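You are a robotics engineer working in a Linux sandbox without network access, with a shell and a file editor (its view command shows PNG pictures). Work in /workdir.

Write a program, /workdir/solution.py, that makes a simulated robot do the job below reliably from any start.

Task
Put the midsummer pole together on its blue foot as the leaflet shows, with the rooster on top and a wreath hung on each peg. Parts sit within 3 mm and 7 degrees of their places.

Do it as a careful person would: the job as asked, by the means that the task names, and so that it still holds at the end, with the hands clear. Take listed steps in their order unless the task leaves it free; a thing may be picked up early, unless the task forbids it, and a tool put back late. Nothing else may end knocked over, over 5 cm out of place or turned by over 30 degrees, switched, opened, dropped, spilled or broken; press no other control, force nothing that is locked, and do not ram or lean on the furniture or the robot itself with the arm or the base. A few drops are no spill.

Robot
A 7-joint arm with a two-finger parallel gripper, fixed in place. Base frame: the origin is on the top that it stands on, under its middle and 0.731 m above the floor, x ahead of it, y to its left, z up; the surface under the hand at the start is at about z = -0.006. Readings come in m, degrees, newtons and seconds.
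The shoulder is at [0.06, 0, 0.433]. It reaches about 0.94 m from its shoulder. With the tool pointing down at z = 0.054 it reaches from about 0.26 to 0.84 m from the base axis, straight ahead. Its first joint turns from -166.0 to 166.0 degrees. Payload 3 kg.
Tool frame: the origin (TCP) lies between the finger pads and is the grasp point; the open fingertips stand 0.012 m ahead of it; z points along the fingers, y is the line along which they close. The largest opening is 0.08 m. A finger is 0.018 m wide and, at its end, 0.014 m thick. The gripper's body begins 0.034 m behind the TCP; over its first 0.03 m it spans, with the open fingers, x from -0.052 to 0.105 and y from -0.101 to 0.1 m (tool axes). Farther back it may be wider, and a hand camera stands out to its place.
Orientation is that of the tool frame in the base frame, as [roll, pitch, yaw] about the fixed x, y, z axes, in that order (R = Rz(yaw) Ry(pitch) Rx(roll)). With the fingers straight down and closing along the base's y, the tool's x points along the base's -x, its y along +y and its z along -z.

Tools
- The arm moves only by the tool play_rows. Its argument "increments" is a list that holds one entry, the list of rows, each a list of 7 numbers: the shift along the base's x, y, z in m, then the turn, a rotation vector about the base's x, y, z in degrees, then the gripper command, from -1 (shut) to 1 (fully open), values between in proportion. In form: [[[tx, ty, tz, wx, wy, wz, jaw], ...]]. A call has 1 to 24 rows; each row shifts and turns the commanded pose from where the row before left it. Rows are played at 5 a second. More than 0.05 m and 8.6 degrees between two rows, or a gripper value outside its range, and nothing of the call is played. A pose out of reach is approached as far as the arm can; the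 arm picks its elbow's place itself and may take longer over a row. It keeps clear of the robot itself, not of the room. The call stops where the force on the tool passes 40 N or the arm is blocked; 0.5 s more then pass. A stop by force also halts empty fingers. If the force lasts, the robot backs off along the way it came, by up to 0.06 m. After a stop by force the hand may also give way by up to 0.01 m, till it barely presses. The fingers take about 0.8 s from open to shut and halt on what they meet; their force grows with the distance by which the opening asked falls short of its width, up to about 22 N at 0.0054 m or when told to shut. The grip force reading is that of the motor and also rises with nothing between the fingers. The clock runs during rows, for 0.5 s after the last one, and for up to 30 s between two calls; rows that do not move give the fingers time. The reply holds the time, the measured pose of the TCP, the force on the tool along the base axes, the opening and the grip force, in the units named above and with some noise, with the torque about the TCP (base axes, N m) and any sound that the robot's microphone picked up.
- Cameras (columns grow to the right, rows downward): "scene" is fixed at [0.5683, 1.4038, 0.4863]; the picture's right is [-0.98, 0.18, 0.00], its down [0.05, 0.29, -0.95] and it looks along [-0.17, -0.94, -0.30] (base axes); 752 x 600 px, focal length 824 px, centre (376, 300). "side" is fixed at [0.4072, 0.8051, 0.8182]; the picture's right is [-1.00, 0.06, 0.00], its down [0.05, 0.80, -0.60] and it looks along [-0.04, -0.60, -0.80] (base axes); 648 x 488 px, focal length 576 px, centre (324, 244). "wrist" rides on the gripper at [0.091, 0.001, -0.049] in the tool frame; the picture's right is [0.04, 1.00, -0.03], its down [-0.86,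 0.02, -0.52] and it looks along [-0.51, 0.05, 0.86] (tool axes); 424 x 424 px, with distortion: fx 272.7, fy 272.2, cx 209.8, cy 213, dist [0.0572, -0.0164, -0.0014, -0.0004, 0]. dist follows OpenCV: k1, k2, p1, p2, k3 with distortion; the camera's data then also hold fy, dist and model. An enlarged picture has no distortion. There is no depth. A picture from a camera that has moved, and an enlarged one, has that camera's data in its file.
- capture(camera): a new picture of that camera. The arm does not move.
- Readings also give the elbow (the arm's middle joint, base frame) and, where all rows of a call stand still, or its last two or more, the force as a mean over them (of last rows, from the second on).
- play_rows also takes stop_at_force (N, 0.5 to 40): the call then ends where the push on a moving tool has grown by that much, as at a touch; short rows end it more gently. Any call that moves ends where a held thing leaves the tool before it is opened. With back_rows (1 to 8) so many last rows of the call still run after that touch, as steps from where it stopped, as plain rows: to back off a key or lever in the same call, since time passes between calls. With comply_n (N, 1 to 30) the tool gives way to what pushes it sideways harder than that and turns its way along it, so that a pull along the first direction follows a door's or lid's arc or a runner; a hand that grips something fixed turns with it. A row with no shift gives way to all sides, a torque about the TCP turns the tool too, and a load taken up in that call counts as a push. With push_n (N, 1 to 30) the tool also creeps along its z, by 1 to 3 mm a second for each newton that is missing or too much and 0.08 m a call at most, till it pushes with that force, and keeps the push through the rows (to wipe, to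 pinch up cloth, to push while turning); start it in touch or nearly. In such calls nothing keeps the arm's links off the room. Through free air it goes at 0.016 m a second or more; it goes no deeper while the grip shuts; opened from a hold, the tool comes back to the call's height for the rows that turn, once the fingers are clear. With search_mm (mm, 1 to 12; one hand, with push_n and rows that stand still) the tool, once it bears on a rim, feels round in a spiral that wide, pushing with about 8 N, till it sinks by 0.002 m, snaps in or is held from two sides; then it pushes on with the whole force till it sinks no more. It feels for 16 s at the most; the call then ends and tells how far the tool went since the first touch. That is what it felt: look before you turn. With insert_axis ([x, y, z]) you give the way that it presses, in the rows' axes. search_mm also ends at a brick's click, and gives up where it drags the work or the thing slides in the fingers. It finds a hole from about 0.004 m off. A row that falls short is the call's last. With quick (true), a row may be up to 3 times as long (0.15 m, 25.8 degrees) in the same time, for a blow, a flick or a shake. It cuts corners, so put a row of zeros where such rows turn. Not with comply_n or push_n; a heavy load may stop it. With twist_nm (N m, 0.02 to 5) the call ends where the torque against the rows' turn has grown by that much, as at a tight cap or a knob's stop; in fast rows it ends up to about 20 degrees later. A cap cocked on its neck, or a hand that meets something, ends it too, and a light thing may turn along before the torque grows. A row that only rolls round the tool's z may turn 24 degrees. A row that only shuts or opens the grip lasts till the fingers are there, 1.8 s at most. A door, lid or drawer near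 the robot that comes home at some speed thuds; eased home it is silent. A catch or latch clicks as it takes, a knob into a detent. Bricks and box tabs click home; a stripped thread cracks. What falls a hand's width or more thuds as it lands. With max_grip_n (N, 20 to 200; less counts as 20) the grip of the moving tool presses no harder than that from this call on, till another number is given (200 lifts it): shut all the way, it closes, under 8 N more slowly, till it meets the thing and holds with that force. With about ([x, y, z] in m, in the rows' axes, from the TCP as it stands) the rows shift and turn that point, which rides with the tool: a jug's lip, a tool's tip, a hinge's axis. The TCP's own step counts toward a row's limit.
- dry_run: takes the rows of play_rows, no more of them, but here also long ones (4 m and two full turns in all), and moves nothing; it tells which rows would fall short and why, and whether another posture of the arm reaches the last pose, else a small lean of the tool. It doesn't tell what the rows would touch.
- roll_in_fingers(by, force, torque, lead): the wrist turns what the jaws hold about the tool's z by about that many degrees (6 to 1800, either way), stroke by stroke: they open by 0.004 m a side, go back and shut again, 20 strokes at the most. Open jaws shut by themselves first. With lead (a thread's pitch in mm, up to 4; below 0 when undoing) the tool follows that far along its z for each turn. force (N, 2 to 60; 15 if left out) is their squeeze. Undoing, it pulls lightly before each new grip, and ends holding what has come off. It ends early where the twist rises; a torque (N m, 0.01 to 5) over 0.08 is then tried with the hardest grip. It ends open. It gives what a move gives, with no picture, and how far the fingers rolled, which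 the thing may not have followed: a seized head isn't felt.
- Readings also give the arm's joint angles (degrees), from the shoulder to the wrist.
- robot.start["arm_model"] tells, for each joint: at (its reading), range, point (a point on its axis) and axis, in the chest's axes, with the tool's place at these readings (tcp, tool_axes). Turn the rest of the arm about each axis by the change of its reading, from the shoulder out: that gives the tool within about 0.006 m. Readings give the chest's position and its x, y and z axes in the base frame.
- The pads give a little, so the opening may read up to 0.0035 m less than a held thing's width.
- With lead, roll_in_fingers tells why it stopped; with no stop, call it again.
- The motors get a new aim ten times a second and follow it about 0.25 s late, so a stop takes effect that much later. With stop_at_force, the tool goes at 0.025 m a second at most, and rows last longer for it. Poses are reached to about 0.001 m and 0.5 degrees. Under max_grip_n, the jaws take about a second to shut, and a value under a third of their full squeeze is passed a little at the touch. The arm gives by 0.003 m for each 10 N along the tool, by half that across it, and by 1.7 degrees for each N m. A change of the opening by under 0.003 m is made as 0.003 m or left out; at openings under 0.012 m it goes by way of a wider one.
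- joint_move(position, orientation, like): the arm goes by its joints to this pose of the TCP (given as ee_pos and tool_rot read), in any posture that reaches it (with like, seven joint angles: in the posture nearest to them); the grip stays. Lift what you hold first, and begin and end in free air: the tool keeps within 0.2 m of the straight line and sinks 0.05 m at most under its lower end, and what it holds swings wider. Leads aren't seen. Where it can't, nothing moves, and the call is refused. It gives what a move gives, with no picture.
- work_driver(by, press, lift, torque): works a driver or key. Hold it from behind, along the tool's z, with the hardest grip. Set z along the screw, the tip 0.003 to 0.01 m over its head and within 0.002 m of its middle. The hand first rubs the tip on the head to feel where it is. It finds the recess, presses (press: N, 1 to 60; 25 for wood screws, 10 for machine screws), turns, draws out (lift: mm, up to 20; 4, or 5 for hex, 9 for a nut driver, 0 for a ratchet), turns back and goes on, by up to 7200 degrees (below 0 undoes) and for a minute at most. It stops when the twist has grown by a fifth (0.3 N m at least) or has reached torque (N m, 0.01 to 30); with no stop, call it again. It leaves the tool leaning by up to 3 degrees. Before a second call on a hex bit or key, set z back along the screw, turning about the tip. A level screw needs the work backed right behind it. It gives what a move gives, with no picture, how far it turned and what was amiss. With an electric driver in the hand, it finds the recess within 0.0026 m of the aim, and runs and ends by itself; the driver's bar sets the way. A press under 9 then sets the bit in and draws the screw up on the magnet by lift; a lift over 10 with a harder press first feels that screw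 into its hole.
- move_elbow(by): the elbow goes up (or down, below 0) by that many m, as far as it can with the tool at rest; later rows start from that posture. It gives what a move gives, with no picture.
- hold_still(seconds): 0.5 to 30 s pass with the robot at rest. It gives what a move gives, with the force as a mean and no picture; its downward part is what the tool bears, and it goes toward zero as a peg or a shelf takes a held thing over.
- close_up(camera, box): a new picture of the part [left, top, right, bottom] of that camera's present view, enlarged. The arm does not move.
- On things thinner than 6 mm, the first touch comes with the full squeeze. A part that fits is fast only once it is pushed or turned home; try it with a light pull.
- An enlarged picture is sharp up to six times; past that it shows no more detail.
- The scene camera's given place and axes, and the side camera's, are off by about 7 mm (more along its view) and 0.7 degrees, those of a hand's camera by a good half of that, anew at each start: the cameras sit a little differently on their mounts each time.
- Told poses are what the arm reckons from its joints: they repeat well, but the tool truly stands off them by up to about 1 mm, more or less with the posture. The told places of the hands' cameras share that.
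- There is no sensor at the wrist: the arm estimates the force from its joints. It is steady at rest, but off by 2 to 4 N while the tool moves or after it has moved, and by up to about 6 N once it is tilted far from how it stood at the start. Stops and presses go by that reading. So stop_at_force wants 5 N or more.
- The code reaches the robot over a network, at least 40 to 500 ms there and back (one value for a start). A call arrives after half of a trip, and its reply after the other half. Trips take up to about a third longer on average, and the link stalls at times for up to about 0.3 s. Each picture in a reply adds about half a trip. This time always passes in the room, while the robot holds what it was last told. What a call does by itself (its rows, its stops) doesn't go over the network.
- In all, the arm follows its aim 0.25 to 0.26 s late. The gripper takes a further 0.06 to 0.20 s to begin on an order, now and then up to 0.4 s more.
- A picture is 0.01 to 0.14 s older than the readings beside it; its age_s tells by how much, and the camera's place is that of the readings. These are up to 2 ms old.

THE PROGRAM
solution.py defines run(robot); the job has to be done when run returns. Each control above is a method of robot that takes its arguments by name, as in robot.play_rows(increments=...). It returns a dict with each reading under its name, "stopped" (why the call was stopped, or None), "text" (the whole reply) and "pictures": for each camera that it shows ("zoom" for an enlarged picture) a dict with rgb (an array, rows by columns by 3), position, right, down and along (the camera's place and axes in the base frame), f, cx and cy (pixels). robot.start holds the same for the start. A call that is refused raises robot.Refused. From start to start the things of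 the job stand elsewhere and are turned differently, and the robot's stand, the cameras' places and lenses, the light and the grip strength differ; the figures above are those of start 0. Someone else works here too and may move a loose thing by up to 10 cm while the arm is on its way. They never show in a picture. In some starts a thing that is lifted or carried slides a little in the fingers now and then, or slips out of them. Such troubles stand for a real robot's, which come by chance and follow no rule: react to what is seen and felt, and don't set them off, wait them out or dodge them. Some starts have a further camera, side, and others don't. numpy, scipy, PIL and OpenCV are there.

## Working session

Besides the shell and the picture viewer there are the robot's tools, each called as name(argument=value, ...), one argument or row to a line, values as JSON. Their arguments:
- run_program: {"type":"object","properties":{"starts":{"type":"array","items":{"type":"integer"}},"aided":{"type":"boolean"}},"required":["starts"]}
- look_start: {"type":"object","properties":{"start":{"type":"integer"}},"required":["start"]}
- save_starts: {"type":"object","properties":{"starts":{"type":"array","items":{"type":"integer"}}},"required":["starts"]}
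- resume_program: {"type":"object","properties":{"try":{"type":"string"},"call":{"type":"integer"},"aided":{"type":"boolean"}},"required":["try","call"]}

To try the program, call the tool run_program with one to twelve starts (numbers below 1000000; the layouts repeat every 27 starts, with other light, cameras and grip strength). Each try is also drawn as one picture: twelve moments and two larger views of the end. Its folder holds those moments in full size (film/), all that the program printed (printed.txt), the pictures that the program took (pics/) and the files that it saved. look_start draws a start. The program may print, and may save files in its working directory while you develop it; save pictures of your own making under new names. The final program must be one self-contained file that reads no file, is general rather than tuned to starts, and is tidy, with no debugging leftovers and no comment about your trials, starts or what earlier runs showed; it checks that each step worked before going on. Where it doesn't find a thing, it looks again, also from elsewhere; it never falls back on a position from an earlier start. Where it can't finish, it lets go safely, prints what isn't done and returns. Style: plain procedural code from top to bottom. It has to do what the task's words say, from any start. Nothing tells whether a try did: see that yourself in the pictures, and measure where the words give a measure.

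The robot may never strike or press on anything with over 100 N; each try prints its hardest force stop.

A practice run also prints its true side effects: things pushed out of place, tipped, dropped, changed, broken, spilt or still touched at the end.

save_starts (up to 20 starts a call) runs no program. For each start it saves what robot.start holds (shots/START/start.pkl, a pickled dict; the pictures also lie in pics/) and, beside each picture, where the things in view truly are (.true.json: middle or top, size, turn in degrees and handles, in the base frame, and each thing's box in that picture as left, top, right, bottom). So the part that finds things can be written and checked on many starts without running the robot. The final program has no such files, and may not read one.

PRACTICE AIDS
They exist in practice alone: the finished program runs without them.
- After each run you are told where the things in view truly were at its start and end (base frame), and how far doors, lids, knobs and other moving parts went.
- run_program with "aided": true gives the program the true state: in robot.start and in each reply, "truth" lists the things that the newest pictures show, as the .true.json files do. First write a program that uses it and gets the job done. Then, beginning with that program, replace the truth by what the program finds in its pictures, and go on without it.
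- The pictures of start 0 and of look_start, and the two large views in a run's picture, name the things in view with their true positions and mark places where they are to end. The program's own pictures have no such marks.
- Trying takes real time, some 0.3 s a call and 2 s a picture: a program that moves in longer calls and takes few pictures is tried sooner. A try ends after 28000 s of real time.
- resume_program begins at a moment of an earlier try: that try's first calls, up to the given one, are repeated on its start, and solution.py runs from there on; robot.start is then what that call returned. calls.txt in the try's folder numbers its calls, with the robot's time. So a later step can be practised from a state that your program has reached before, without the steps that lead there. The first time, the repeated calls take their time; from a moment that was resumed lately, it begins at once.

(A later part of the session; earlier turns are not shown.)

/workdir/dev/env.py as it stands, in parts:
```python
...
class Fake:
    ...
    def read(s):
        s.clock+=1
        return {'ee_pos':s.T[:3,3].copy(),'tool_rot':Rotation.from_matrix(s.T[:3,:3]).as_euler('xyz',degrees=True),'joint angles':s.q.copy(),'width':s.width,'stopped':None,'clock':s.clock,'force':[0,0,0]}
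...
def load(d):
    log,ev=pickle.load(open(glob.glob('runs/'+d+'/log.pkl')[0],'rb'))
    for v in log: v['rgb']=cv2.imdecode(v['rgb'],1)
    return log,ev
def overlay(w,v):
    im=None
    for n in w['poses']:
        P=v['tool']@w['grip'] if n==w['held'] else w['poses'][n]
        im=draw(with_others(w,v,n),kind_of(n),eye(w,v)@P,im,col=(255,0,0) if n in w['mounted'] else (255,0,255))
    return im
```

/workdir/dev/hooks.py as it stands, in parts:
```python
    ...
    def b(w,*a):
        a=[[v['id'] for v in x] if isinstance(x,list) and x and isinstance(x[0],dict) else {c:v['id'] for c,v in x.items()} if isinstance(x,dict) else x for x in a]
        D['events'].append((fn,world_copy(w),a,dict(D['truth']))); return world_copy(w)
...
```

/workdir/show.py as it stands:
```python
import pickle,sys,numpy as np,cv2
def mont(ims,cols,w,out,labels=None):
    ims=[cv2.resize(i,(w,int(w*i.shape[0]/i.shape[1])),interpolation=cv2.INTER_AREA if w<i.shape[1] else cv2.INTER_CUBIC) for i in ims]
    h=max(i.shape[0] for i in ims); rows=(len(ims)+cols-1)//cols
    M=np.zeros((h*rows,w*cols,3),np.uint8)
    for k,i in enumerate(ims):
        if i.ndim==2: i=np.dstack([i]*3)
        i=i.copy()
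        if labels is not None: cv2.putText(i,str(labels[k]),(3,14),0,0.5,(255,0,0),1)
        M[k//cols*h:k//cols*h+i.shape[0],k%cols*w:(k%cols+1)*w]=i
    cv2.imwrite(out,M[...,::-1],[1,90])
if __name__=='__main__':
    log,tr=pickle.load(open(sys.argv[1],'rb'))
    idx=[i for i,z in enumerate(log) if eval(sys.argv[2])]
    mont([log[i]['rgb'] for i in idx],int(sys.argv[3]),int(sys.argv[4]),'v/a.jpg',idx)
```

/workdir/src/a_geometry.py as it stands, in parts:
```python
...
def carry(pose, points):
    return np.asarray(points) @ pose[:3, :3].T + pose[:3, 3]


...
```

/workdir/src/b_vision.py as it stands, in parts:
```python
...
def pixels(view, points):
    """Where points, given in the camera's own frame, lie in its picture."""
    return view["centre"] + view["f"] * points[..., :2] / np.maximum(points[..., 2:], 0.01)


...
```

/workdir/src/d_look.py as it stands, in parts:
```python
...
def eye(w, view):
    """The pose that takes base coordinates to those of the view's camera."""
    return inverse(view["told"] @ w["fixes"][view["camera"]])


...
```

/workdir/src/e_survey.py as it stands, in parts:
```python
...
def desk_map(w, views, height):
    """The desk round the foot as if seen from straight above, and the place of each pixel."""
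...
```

```bash
cd /workdir; sed -n '/locate garland/,$p' runs/017_start1/out.txt | head -22 | cut -c1-170; echo ---- 2; sed -n '/locate garland/,$p' runs/017_start2/out.txt | cut -c1-200| head -14; echo ---- 11;  sed -n '/locate garland/,$p' runs/017_start11/out.txt | cut -c1-170; echo --- 4;  sed -n '/locate first/,$p' runs/017_start4/out.txt | cut -c1-250
```

```text
[228] locate garland [-0.2 -0.   0.7] [ 0.  -0.   0.2] [0.73 0.76] cpu 1
[228]   plan 8.7 h79 t45 h189 t45 [-1.45 -2.   15.46] cpu 1
[260]   picked, width 53.6 [-0.3 -1.6  1.3] [-0.  -0.1  0.2]
[274]   e14 grip [ 1.4 0.2 -0.4] [-0.2 -1.1 -0.3] 1 [0.78 0.73]  w[-0.9 3.4 -0.1]0.59 s[ 0.2 -1.2 0.8]0.88
[281]   e15 grip [-0.3 0.1 0.1] [-0.1 0. -0.1] 1 [0.75 0.78] 
     stop 288.6 stopped in row 8 [-0.9, 0.5, -0.5] short 89.3
     stop 298.2 stopped in row 7 [-1.7, 1.1, 1.0] short 56.6
     stop 301.9 stopped in row 6 [-1.7, 0.7, 1.5] short 56.8
     stop 305.6 stopped in row 6 [-0.6, 1.4, 1.8] short 56.7
     stop 309.4 stopped in row 6 [0.6, 0.2, 2.2] short 56.9
     stop 313.1 stopped in row 6 [0.4, -0.5, 2.6] short 56.7
     stop 317.0 stopped in row 6 [0.2, 0.4, 2.3] short 56.7
     stop 320.9 stopped in row 6 [-0.7, 1.3, 2.7] short 56.7
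     stop 324.8 stopped in row 6 [-1.7, 1.3, 1.8] short 56.8
the garland did not go on
[330]   e17 grip [ 0.7 -0.1 -0.5] [ 0.1 -0.8 0.4] 1 [0.83 0.7 ]  w[-0.6 2.4 -0.1]0.59 s[ 0. -1.7 0. ]0.85
[337]   e18 grip [-0.4 0.1 0.2] [ 0.2 0. -0.1] 1 [0.85 0.75] 
     stop 344.3 stopped in row 8 [-0.6, 2.1, 0.9] short 90.2
     stop 348.2 stopped in row 7 [-0.7, -0.4, -0.3] short 90.1
     stop 351.5 stopped in row 5 [-2.3, -0.4, 1.7] short 90.4
     stop 355.0 stopped in row 6 [-0.9, 0.4, 1.7] short 90.1
     stop 358.7 stopped in row 6 [-0.6, -0.4, 0.8] short 90.3
---- 2
[192] locate garland [0.8 0.2 0.3] [-0.   0.   0.6] [0.64 0.64] cpu 2
[192]   plan 14.7 h233 t45 h300 t45 [ 2.    1.45 15.46] cpu 1
the garland has been moved
[230] recognise True cpu 1 foo[ 0.6 -0.3 -0.1] pol[1.  0.7 0.9] cro[ 1.6 -2.3  0.6] spi[ 0.9 -0.1  0.6] fir[ 0.9 -0.1  1.1] sec[0.9 0.4 1.1] gar[-0.1  0.4  0.1] roo[-0.5  2.1  0.1]
[245] locate garland [0.2 0.8 0.5] [-0. -0. -0.] [0.63 0.64] cpu 2
[245]   plan 17.5 h219 t45 h282 t45 [ 2.35  0.76 15.46] cpu 1
     stop 261.7 stopped in row 8 [0.6, 0.1, -0.8] 
the hand met something on its way to the garland
[274] locate garland [0.6 0.6 0.4] [-0.   0.   0.3] [0.63 0.68] cpu 1
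[274]   plan 17.7 h219 t45 h282 t45 [ 2.35  0.76 15.46] cpu 1
     stop 288.4 stopped in row 8 [-0.4, 3.1, 1.0] 
the hand met something on its way to the garland
[301] locate garland [0.6 0.6 0.4] [-0.   0.   0.2] [0.63 0.68] cpu 1
[301]   plan 17.6 h219 t45 h282 t45 [ 2.35  0.76 15.46] cpu 1
---- 11
[192] locate garland [-0.4 -0.9  1.1] [-0.   0.  -0.8] [0.71 0.67] cpu 1
[192]   plan 13.0 h247 t45 h172 t45 [-0.    2.47 15.46] cpu 2
[217]   picked, width 53.1 [0.1 0.2 2.8] [ 0.  -0.1 -0.4]
[224]   e14 grip [-0.2 -0.8 0.3] [0. 0. 0.5] 1 [0.63 0.75]  w[ 0.2 -0.4 0. ]0.82 s[ 0.7 -1.1 2.3]0.78
[230]   e15 grip [-0.1 -0.1 0.1] [-0.1 0.2 0. ] 1 [0.74 0.77] 
     stop 242.7 stopped in row 5 [-1.4, 0.7, 1.8] short 56.3
     stop 245.9 stopped in row 6 [-1.7, 0.8, 2.1] short 56.5
     stop 249.3 stopped in row 6 [1.0, 1.8, 1.1] short 56.3
     stop 252.7 stopped in row 5 [-1.0, 0.6, 3.5] short 56.4
     stop 256.1 stopped in row 6 [-2.2, 1.8, 1.1] short 56.2
     stop 259.4 stopped in row 5 [-0.5, 1.2, 0.9] short 56.6
     stop 263.0 stopped in row 6 [-0.6, 1.9, 1.1] short 56.3
     stop 266.2 stopped in row 5 [-2.0, 0.4, 2.6] short 56.7
     stop 270.0 stopped in row 6 [-1.4, 0.9, 2.3] short 56.3
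the garland did not go on
[274]   e17 grip [-0.1 0.1 0. ] [-0.2 -0.5 -0.5] 1 [0.72 0.75]  w[ 1. -0.6 0. ]0.83 s[ 1.6 -0.4 0.7]0.79
[280]   e18 grip [ 0.2 -0.1 0.1] [0. 0.9 0.1] 1 [0.76 0.77] 
     stop 291.2 stopped in row 6 [-1.0, 1.8, 0.5] short 56.2
     stop 294.5 stopped in row 6 [-1.7, 2.0, 1.8] short 56.4
     stop 297.5 stopped in row 5 [-0.9, 2.0, 2.9] short 56.3
     stop 301.1 stopped in row 6 [-0.8, 1.6, 2.6] short 56.5
     stop 304.3 stopped in row 5 [-0.7, 0.9, 1.8] short 56.3
     stop 307.6 stopped in row 6 [-0.3, -0.2, 1.8] short 56.4
     stop 311.1 stopped in row 6 [-0.9, 2.4, 1.1] short 56.5
     stop 321.7 stopped in row 5 [-0.5, 2.4, 3.4] short 1.5
[341]   e19 inspect True err [-0.9 -0.   1. ] [ 0.1  0.  -1.1] fo[0.59 0.82] po[0.8  0.88]0.8/0 ga[0.77 0.77]0.9/0
      true: ga[-1  0 87]90
[354] locate crossbar [ 0.1 -0.   0.8] [-0.  -0.  -0.8] [0.8  0.83] cpu 1
[354]   plan 8.1 h136 t30 h87 t30 [-35.55   0.    21.23] cpu 1
[386]   picked, width 17.2 [0.3 0.6 2.2] [-0.2 -0.  -0.1]
there is no clear way
there is no clear way
there is no clear way
there is no clear way
--- 4
[546] locate first wreath [0.2 1.1 1.9] [-1.8 -1.5 -0.4] [0.7  0.73] cpu 1
[546]   plan 3.9 h359 t-13 h342 t-45 [-30.35   7.62  -0.  ] cpu 2
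[578]   picked, width 8.4 [0.2 0.1 1.3] [-2.7 -0.3 -0.8]
[586]   e42 grip [ 2.4 -0.4 -1.4] [0. 0.6 0.8] 31 [0.84]  w[ 0.4 -0.3 1.7]0.77 s[0. 0. 0.]0.00
[593]   e43 grip [ 1.2 0.1 -0.9] [-0.1 0. -0.2] 1 [0.85] 
[597]   e44 grip [ 1.1 0.1 -1.1] [ 0.  0.4 -0.2] 1 [0.84] 
[601]   e45 grip [ 0.3 -0.1 -0.3] [0.2 0.2 0.3] 1 [0.86] 
[638]   e46 inspect True err [-0.6 -0.   0.5] [ 5.7 -1.4 -0.2] fo[0.72 0.87] po[0.   0.79]0.5/0 ga[0.75 0.75]0.7/1 cr[0.81 0.83]0.8/2 sp[0.7  0.58]0.4/0 ro[0.63 0.49]0.3/2 fi[0.8  0.76]1.3/1
      true: fi[-65 -19 131]1 se[-233  -57   26]19
[650] locate second wreath [-1.   0.1  1.5] [ 0.9 -0.1 -0.4] [0.78 0.79] cpu 1
[650]   plan 9.0 h92 t-15 h66 t-16 [0.   3.86 1.04] cpu 5
[678]   picked, width 52.1 [-0.7 -0.4  1.2] [ 2.  -0.1  0.1]
[697]   e51 grip [ 0.7 -0.7 0.1] [ 2.9 -0.5 -2.1] 31 [0.73 0.71]  w[-0.9 0.9 -0.6]0.81 s[ 1.2 -0.6 0.2]0.85
[706]   e52 grip [ 0. -0.2 0.1] [-0.2 0. -0.3] 1 [0.78 0.69] 
[747]   e53 inspect True err [0.5 0.9 0.7] [-2.9  1.   0.1] fo[0.79 0.74] po[0.  0.9]0.1/0 ga[0.79 0.71]0.8/0 cr[0.7  0.78]1.6/0 sp[0.87 0.64]0.1/0 ro[0.58 0.62]0.8/1 fi[0.8  0.84]0.9/2 se[0.84 0.75]1.9/7
      true: po[ 0  0 12]-179 ga[ 0  0 87]-179 cr[  0  -1 143]0 sp[  0  -1 158]90 ro[  1   0 207]0 fi[-64 -18 134]1 se[ 64 -17 134]-7
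the second wreath does not sit well
[774]   e55 grip [ 0.4 0. -0.2] [ 0.3 0. -1.9] 1 [0.76 0.67]  w[ 0.1 -2.4 -0.4]0.52 s[-1.6 -1.8 0.9]0.72
[780]   e56 grip [ 0.3 0. -0.1] [-0.7 0.3 0.4] 1 [0.78 0.68] 
[811]   e57 inspect True err [ 0.1 -0.7  1.5] [-0.2  0.7 -0.4] fo[0.9  0.81] po[0.   0.74]0.5/0 ga[0.76 0.77]1.4/0 cr[0.73 0.84]1.8/0 sp[0.   0.84]0.4/1 ro[0.88 0.63]0.7/1 fi[0.88 0.8 ]0.9/2 se[0.83 0.78]0.7/2
      true: po[ 0  0 12]-179 ga[ 0  0 87]-178 cr[  0  -1 143]0 sp[  0   0 157]90 ro[  0   0 207]1 fi[-64 -18 134]2 se[ 65 -19 134]-1
```

```bash
cd /workdir && sed -n '/locate crossbar/,$p' runs/017_start6/out.txt | cut -c1-250
```

```text
[256] locate crossbar [0.6 0.1 0.2] [ 0.   0.  -0.2] [0.8  0.81] cpu 1
[256]   plan 2.8 h346 t0 h96 t0 [20.  0. 14.] cpu 0
     stop 272.4 stopped in row 7: the held thing left the tool; the commanded pose is now the measured one [0.4, -1.2, -0.1] short -102.9
the crossbar slipped out of the fingers
[294] recognise True cpu 2 foo[ 0.8  0.2 -1.2] pol[ 0.5  0.3 -0.3] gar[ 0.3  0.5 -0.7] cro[-1.3 -0.1 -0.1] spi[ 0.3 -0.8 -0.1] fir[-0.7 -0.3  0.4] sec[ 0.7 -0.8  0.4] roo[1.7 0.8 5.4]
[302] locate crossbar [0.1 0.3 0.1] [ 0.  -0.  -0.2] [0.81 0.81] cpu 1
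[302]   plan 3.4 h346 t0 h96 t0 [20.  -0.  18.5] cpu 0
[319]   picked, width 17.3 [-0.2 -0.2  0.6] [ 0.  -0.  -0.1]
[331]   e25 grip [ 0.8 0.3 -0.6] [ 0.1 -0.1 -0.1] 31 [0.61 0.78]  w[-0.2 -1.1 0.4]0.70 s[0.4 1.7 0.3]0.68
[338]   e26 grip [-0.2 0.2 0.2] [ 0.1 -0.1 -0.2] 1 [0.67 0.74] 
     stop 349.6 stopped in row 6 [2.1, 0.3, -0.4] short 1.1
[363]   e27 inspect True err [ 0.5  0.5 -0.2] [ 0.9 -1.2  0.1] fo[0.79 0.76] po[0.73 0.68]0.4/0 ga[0.74 0.67]0.9/4 cr[0.77 0.77]0.5/1
      true: cr[ -1   1 142]0
[375] locate spire [0.2 0.4 0. ] [ 0.  0. -0.] [0.79 0.82] cpu 1
[375]   plan 0.4 h132 t15 h159 t14 [-0.52 -0.9  39.86] cpu 0
[396]   picked, width 11.9 [0.8 0.  0.5] [-0.   0.1 -1.5]
[408]   e32 grip [ 0.3 0.1 -1. ] [ 0.4 0. -1.5] 1 [0.8  0.79]  w[ 0.1 -0.5 0.6]0.80 s[-0.1 6.3 1.3]0.53
[413]   e33 grip [0.1 0. 0.2] [-0.3 0.4 1.3] 1 [0.84 0.74] 
     stop 422.9 stopped in row 7 [-1.3, -0.2, -0.9] short 0.7
[436]   e34 inspect True err [-0.1 -0.4  0.2] [ 0.1 -0.5  1.7] fo[0.79 0.73] po[0.88 0.7 ]0.1/0 ga[0.7  0.68]0.6/5 cr[0.83 0.79]1.1/2 sp[0.78 0.76]0.7/5
      true: sp[ -1  -1 156]-87
[444] locate rooster [ 0.2 -0.1 -1.3] [-0.9 -3.   0.1] [0.8  0.64] cpu 1
[444]   plan 15.5 h207 t27 h106 t30 [-16.25   0.    38.36] cpu 1
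[462]   picked, width 11.3 [0.2 0.1 0.2] [-0.3 -0.  -0.4]
[467]   e39 grip [-2.2 0.2 -0.7] [-0.2 -4.6 0.5] 31 [0.65 0.69]  w[ 0. -0.8 -1.1]0.71 s[ 0.1 -0.4 0.1]0.61
[474]   e40 grip [-0.2 -0.2 0.1] [ 0.1 -0.3 0.3] 1 [0.71 0.75] 
     stop 483.8 stopped in row 5 [-0.5, -0.1, -0.3] short 2.6
     stop 486.7 stopped in row 6 [-0.5, -0.7, 0.6] short 2.5
[500]   e41 inspect True err [ 0.6  0.4 -1.5] [-0.2 -0.2  0.1] fo[0.79 0.75] po[0.88 0.  ]0.1/0 ga[0.71 0.75]0.7/5 cr[0.82 0.77]0.6/1 sp[0.74 0.79]0.7/0 ro[0.61 0.67]0.4/5
      true: ro[  0   1 207]4
[516] locate first wreath [ 0.2 -0.1  0.1] [-0.4  0.8 -0.3] [0.7 0.7] cpu 1
[516]   plan inf cpu 9
there is no way to grip the first wreath
[542] locate first wreath [-0.  -0.2  0.1] [-1.9  2.3 -0.5] [0.69 0.69] cpu 1
[542]   plan 20.4 h213 t33 h313 t-59 [-0.45 32.65  3.84] cpu 10
     stop 569.0 stopped in row 4: the held thing left the tool; the commanded pose is now the measured one [0.2, 2.6, -1.2] short -83.3
the first wreath slipped out of the fingers
[602] recognise True cpu 1 foo[ 0.6 -0.  -1.1] pol[ 0.6 -0.1 -0.6] gar[ 0.6  0.1 -1.1] cro[-0.3  0.4 -0.6] spi[-0.4  0.1 -1.1] roo[ 0.6  0.4 -1.5] fir[-0.5 -0.5  0.4] sec[-0.5  0.5 -0.6]
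[612] locate first wreath [-0.1  0.  -0.6] [-0.6  1.7 -0.1] [0.7  0.67] cpu 1
[612]   plan 16.9 h216 t15 h309 t-58 [-14.51  19.41   0.68] cpu 9
[641]   picked, width 11.3 [ 6.2 -4.2 -1.2] [ -2.2   3.5 -12.2]
[654]   e51 grip [ 0.2 7.8 -0.9] [-10.1 -0.7 -16.2] 31 [0.75 0.72]  w[ 0.3 -0.8 0.7]0.78 s[0. 3.1 0.6]0.83
[662]   e52 grip [ 0.2 -0.1 -0.2] [-0.1 0.1 -0.3] 1 [0.75 0.75] 
[684]   e53 inspect True err [ 0.5  0.6 -0.5] [2.  1.6 1.7] fo[0.76 0.76] po[0.76 0.77]0.2/1 ga[0.68 0.72]1.4/3 cr[0.74 0.72]2.0/2 sp[0.66 0.72]0.9/0 ro[0.64 0.28]1.6/6 fi[0.78 0.78]2.3/1
      true: fi[-68 -19 131]-1 se[ -3 220  27]-84
[702] locate second wreath [ 0.8 -0.4  0.1] [-1.3  0.8  0.6] [0.71 0.69] cpu 1
[702]   plan 20.0 h189 t32 h247 t71 [23.18  9.14  0.97] cpu 9
[731]   picked, width 10.8 [ 2.9 -7.4  2.2] [ 0.2  0.1 20.5]
[743]   e58 grip [0.8 8.1 0.1] [-9.9 12.2 14.7] 31 [0.59]  w[ 0.8 -0.6 0.7]0.83 s[0. 0. 0.]0.00
[749]   e59 grip [-1. -0.1 0.5] [-0.5 -0.6 0.7] 1 [0.71] 
[774]   e60 inspect True err [ 0.2  0.6 -0.6] [ 1.4  2.  -0.9] fo[0.89 0.73] po[0.   0.81]0.5/0 ga[0.76 0.67]0.3/4 cr[0.34 0.73]0.8/3 sp[0.  0.6]0.8/1 ro[0.76 0.61]1.3/1 fi[0.   0.77]1.6/1 se[0.81 0.8 ]4.1/5
      true: po[ 1 -1 11]179 ga[ 0  0 87]-85 cr[  1  -1 141]3 sp[  1  -1 156]-88 ro[  1  -1 207]4 fi[-62 -24 133]2 se[ 66 -19 134]-1
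the second wreath does not sit well
[794]   e62 grip [ 1.1 0.4 -0.6] [-1.6 0.3 0.9] 31 [0.   0.74]  w[ 1.5 -3.9 -0.1]0.53 s[ 0.4 -0.3 -1.3]0.94
[801]   e63 grip [ 0.3 -0.1 0. ] [-0.1 0.1 0.3] 31 [0.   0.73] 
[830]   e64 inspect False err [-83.5  99.8   5.4] [-2.5  3.7 -6.2] fo[0.73 0.83] po[0.43 0.19]0.7/1 ga[0.64 0.71]3.4/5 cr[0.55 0.6 ]3.7/4 sp[0.78 0.78]2.1/3 ro[0.57 0.75]3.0/2 fi[0.84 0.  ]3.9/3 se[0.08 0.3 ]5.4/6
      true: po[-1  0 12]-179 ga[-2  0 87]-85 cr[ -4   0 142]3 sp[ -6   0 157]-89 ro[ -8   0 207]1 fi[-66 -22 130]6 se[ 90 -21   3]160
the second wreath did not stay on
[864] recognise True cpu 1 foo[-0.2  0.3 -1.2] pol[-2.2  0.9 -0.6] gar[ 0.3 -0.2 -1.2] cro[-1.2  1.8 -0.1] spi[-2.2  2.   1.6] roo[ 0.2  0.2 -0.6] fir[ 0.6 -0.7  0.5] sec[0.1 0.8 1.1]
[878] locate second wreath [ 0.3  0.  -0. ] [-27.9  81.1  -8.7] [0.77 0.76] cpu 2
[878]   plan inf cpu 2
there is no way to grip the second wreath
[897] locate second wreath [0.  0.4 0.4] [-27.1  80.6  -8.9] [0.75 0.77] cpu 2
[897]   plan inf cpu 2
there is no way to grip the second wreath
```

```bash
cd /workdir && cat > dev/t13.py <<'E'
exec(open('dev/env.py').read())
ims=[]
for d,es in (('017_start1',(13,15)),('017_start11',(14,15))):
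    log,ev=load(d)
    for e in es:
        fn,w,a,_=ev[e]; print(fn,a)
        for c,i in a[-1].items():
            if c=='wrist' or e==es[-1]: ims.append(overlay(w,log[i]))
mont(ims,3,520,'v/a.jpg')
E
python3 - < dev/t13.py
```

```text
sight_stack [{'scene': 39, 'wrist': 40}]
sight_grip ['garland', {'scene': 41, 'wrist': 42}]
sight_grip ['garland', {'scene': 39, 'wrist': 40}]
sight_grip ['garland', {'scene': 41, 'wrist': 42}]
```

View /workdir/v/a.jpg

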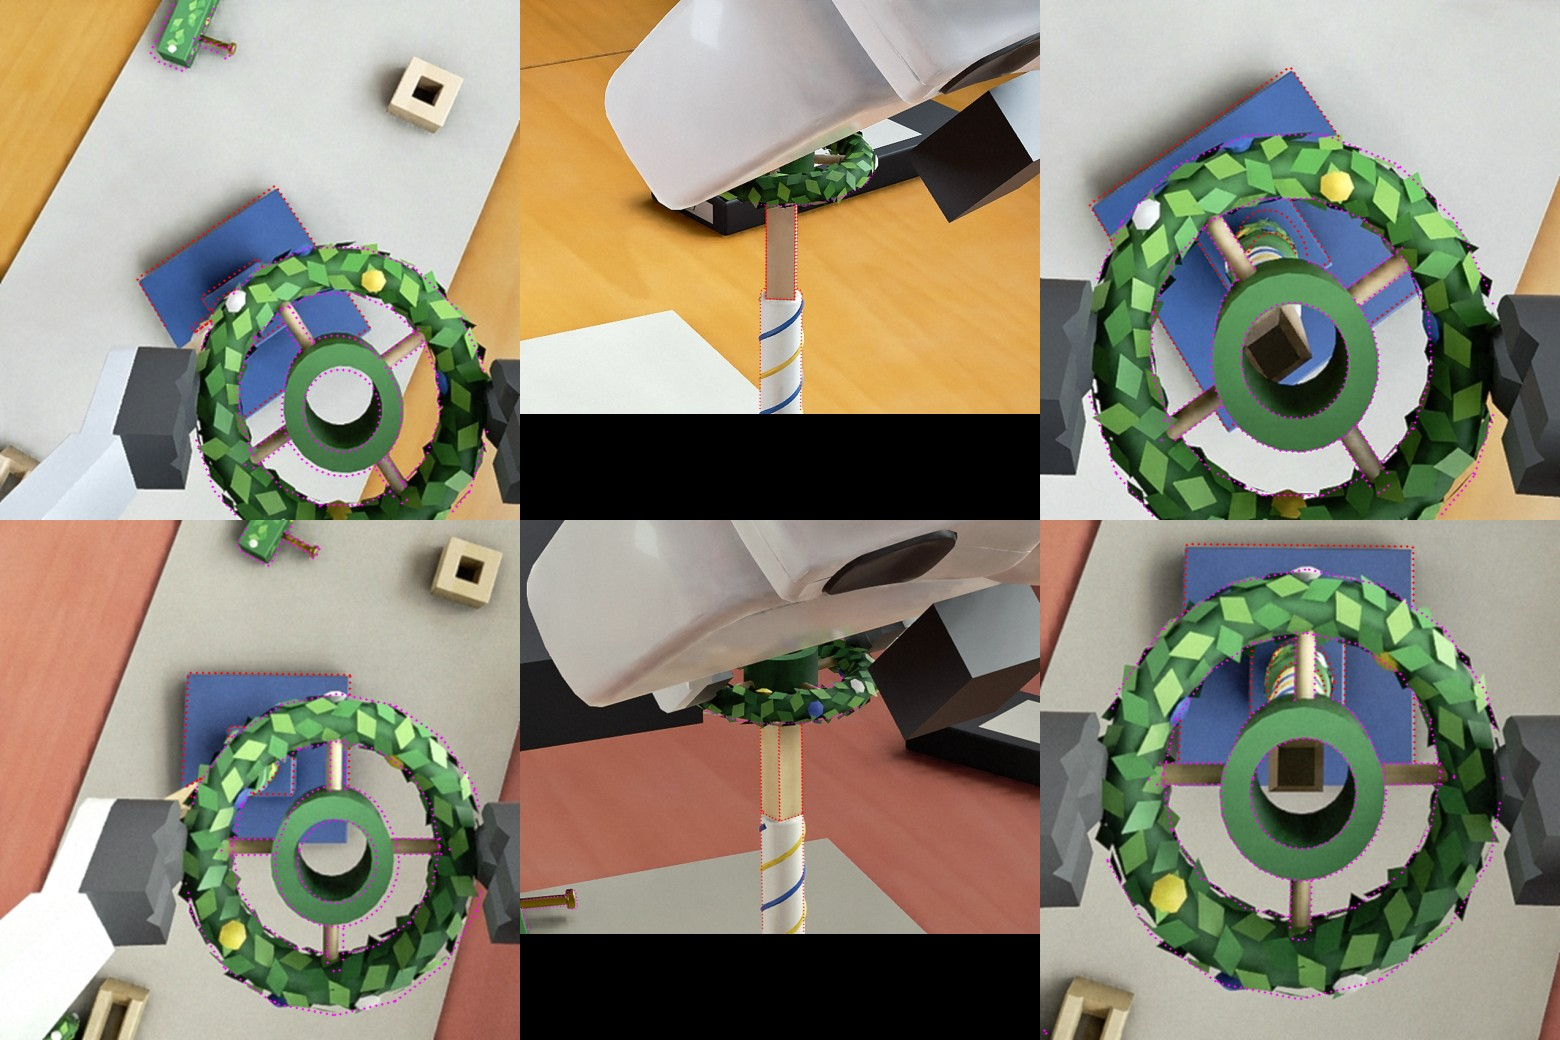

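```bash
cd /workdir && cat > dev/t13.py <<'E'
exec(open('dev/env.py').read())
ims=[]
def dots(w,v):
    im=cv2.resize(v['rgb'],None,fx=2,fy=2,interpolation=cv2.INTER_CUBIC)
    for P,c in ((w['fittings'],(255,0,0)),(w['clutter'],(255,0,255))):
        for p in pixels(v,carry(eye(w,v),P)): cv2.circle(im,tuple((p*2).astype(int)),1,c,-1)
    return im
for d in ('017_start2','017_start6'):
    log,ev=load(d)
    fn,w,a,_=[e for e in ev if e[0]=='recognise'][0]; views=[log[i] for i in a[0]]
    w=[e for e in ev if e[0]=='refit'][0][1]
    pic,places=desk_map(w,views,0.014); ims.append(pic.astype(np.uint8)[130:330,60:400].copy())
    im=pic.astype(np.uint8)
    for P,c in ((w['fittings'],(255,0,0)),(w['clutter'],(255,0,255))):
        for p in np.clip(((P-places[0,0])[:,:2]/0.002).round().astype(int),0,460): im[p[1],p[0]]=c
    ims.append(im[130:330,60:400])
    if d=='017_start2': w=ev[-1][1]; ex=[dots(w,log[-1]),dots(w,log[-2])]
mont(ims,2,680,'v/a.jpg'); mont(ex,2,400,'v/b.jpg')
E
python3 - < dev/t13.py
```

```text
(no output)
```

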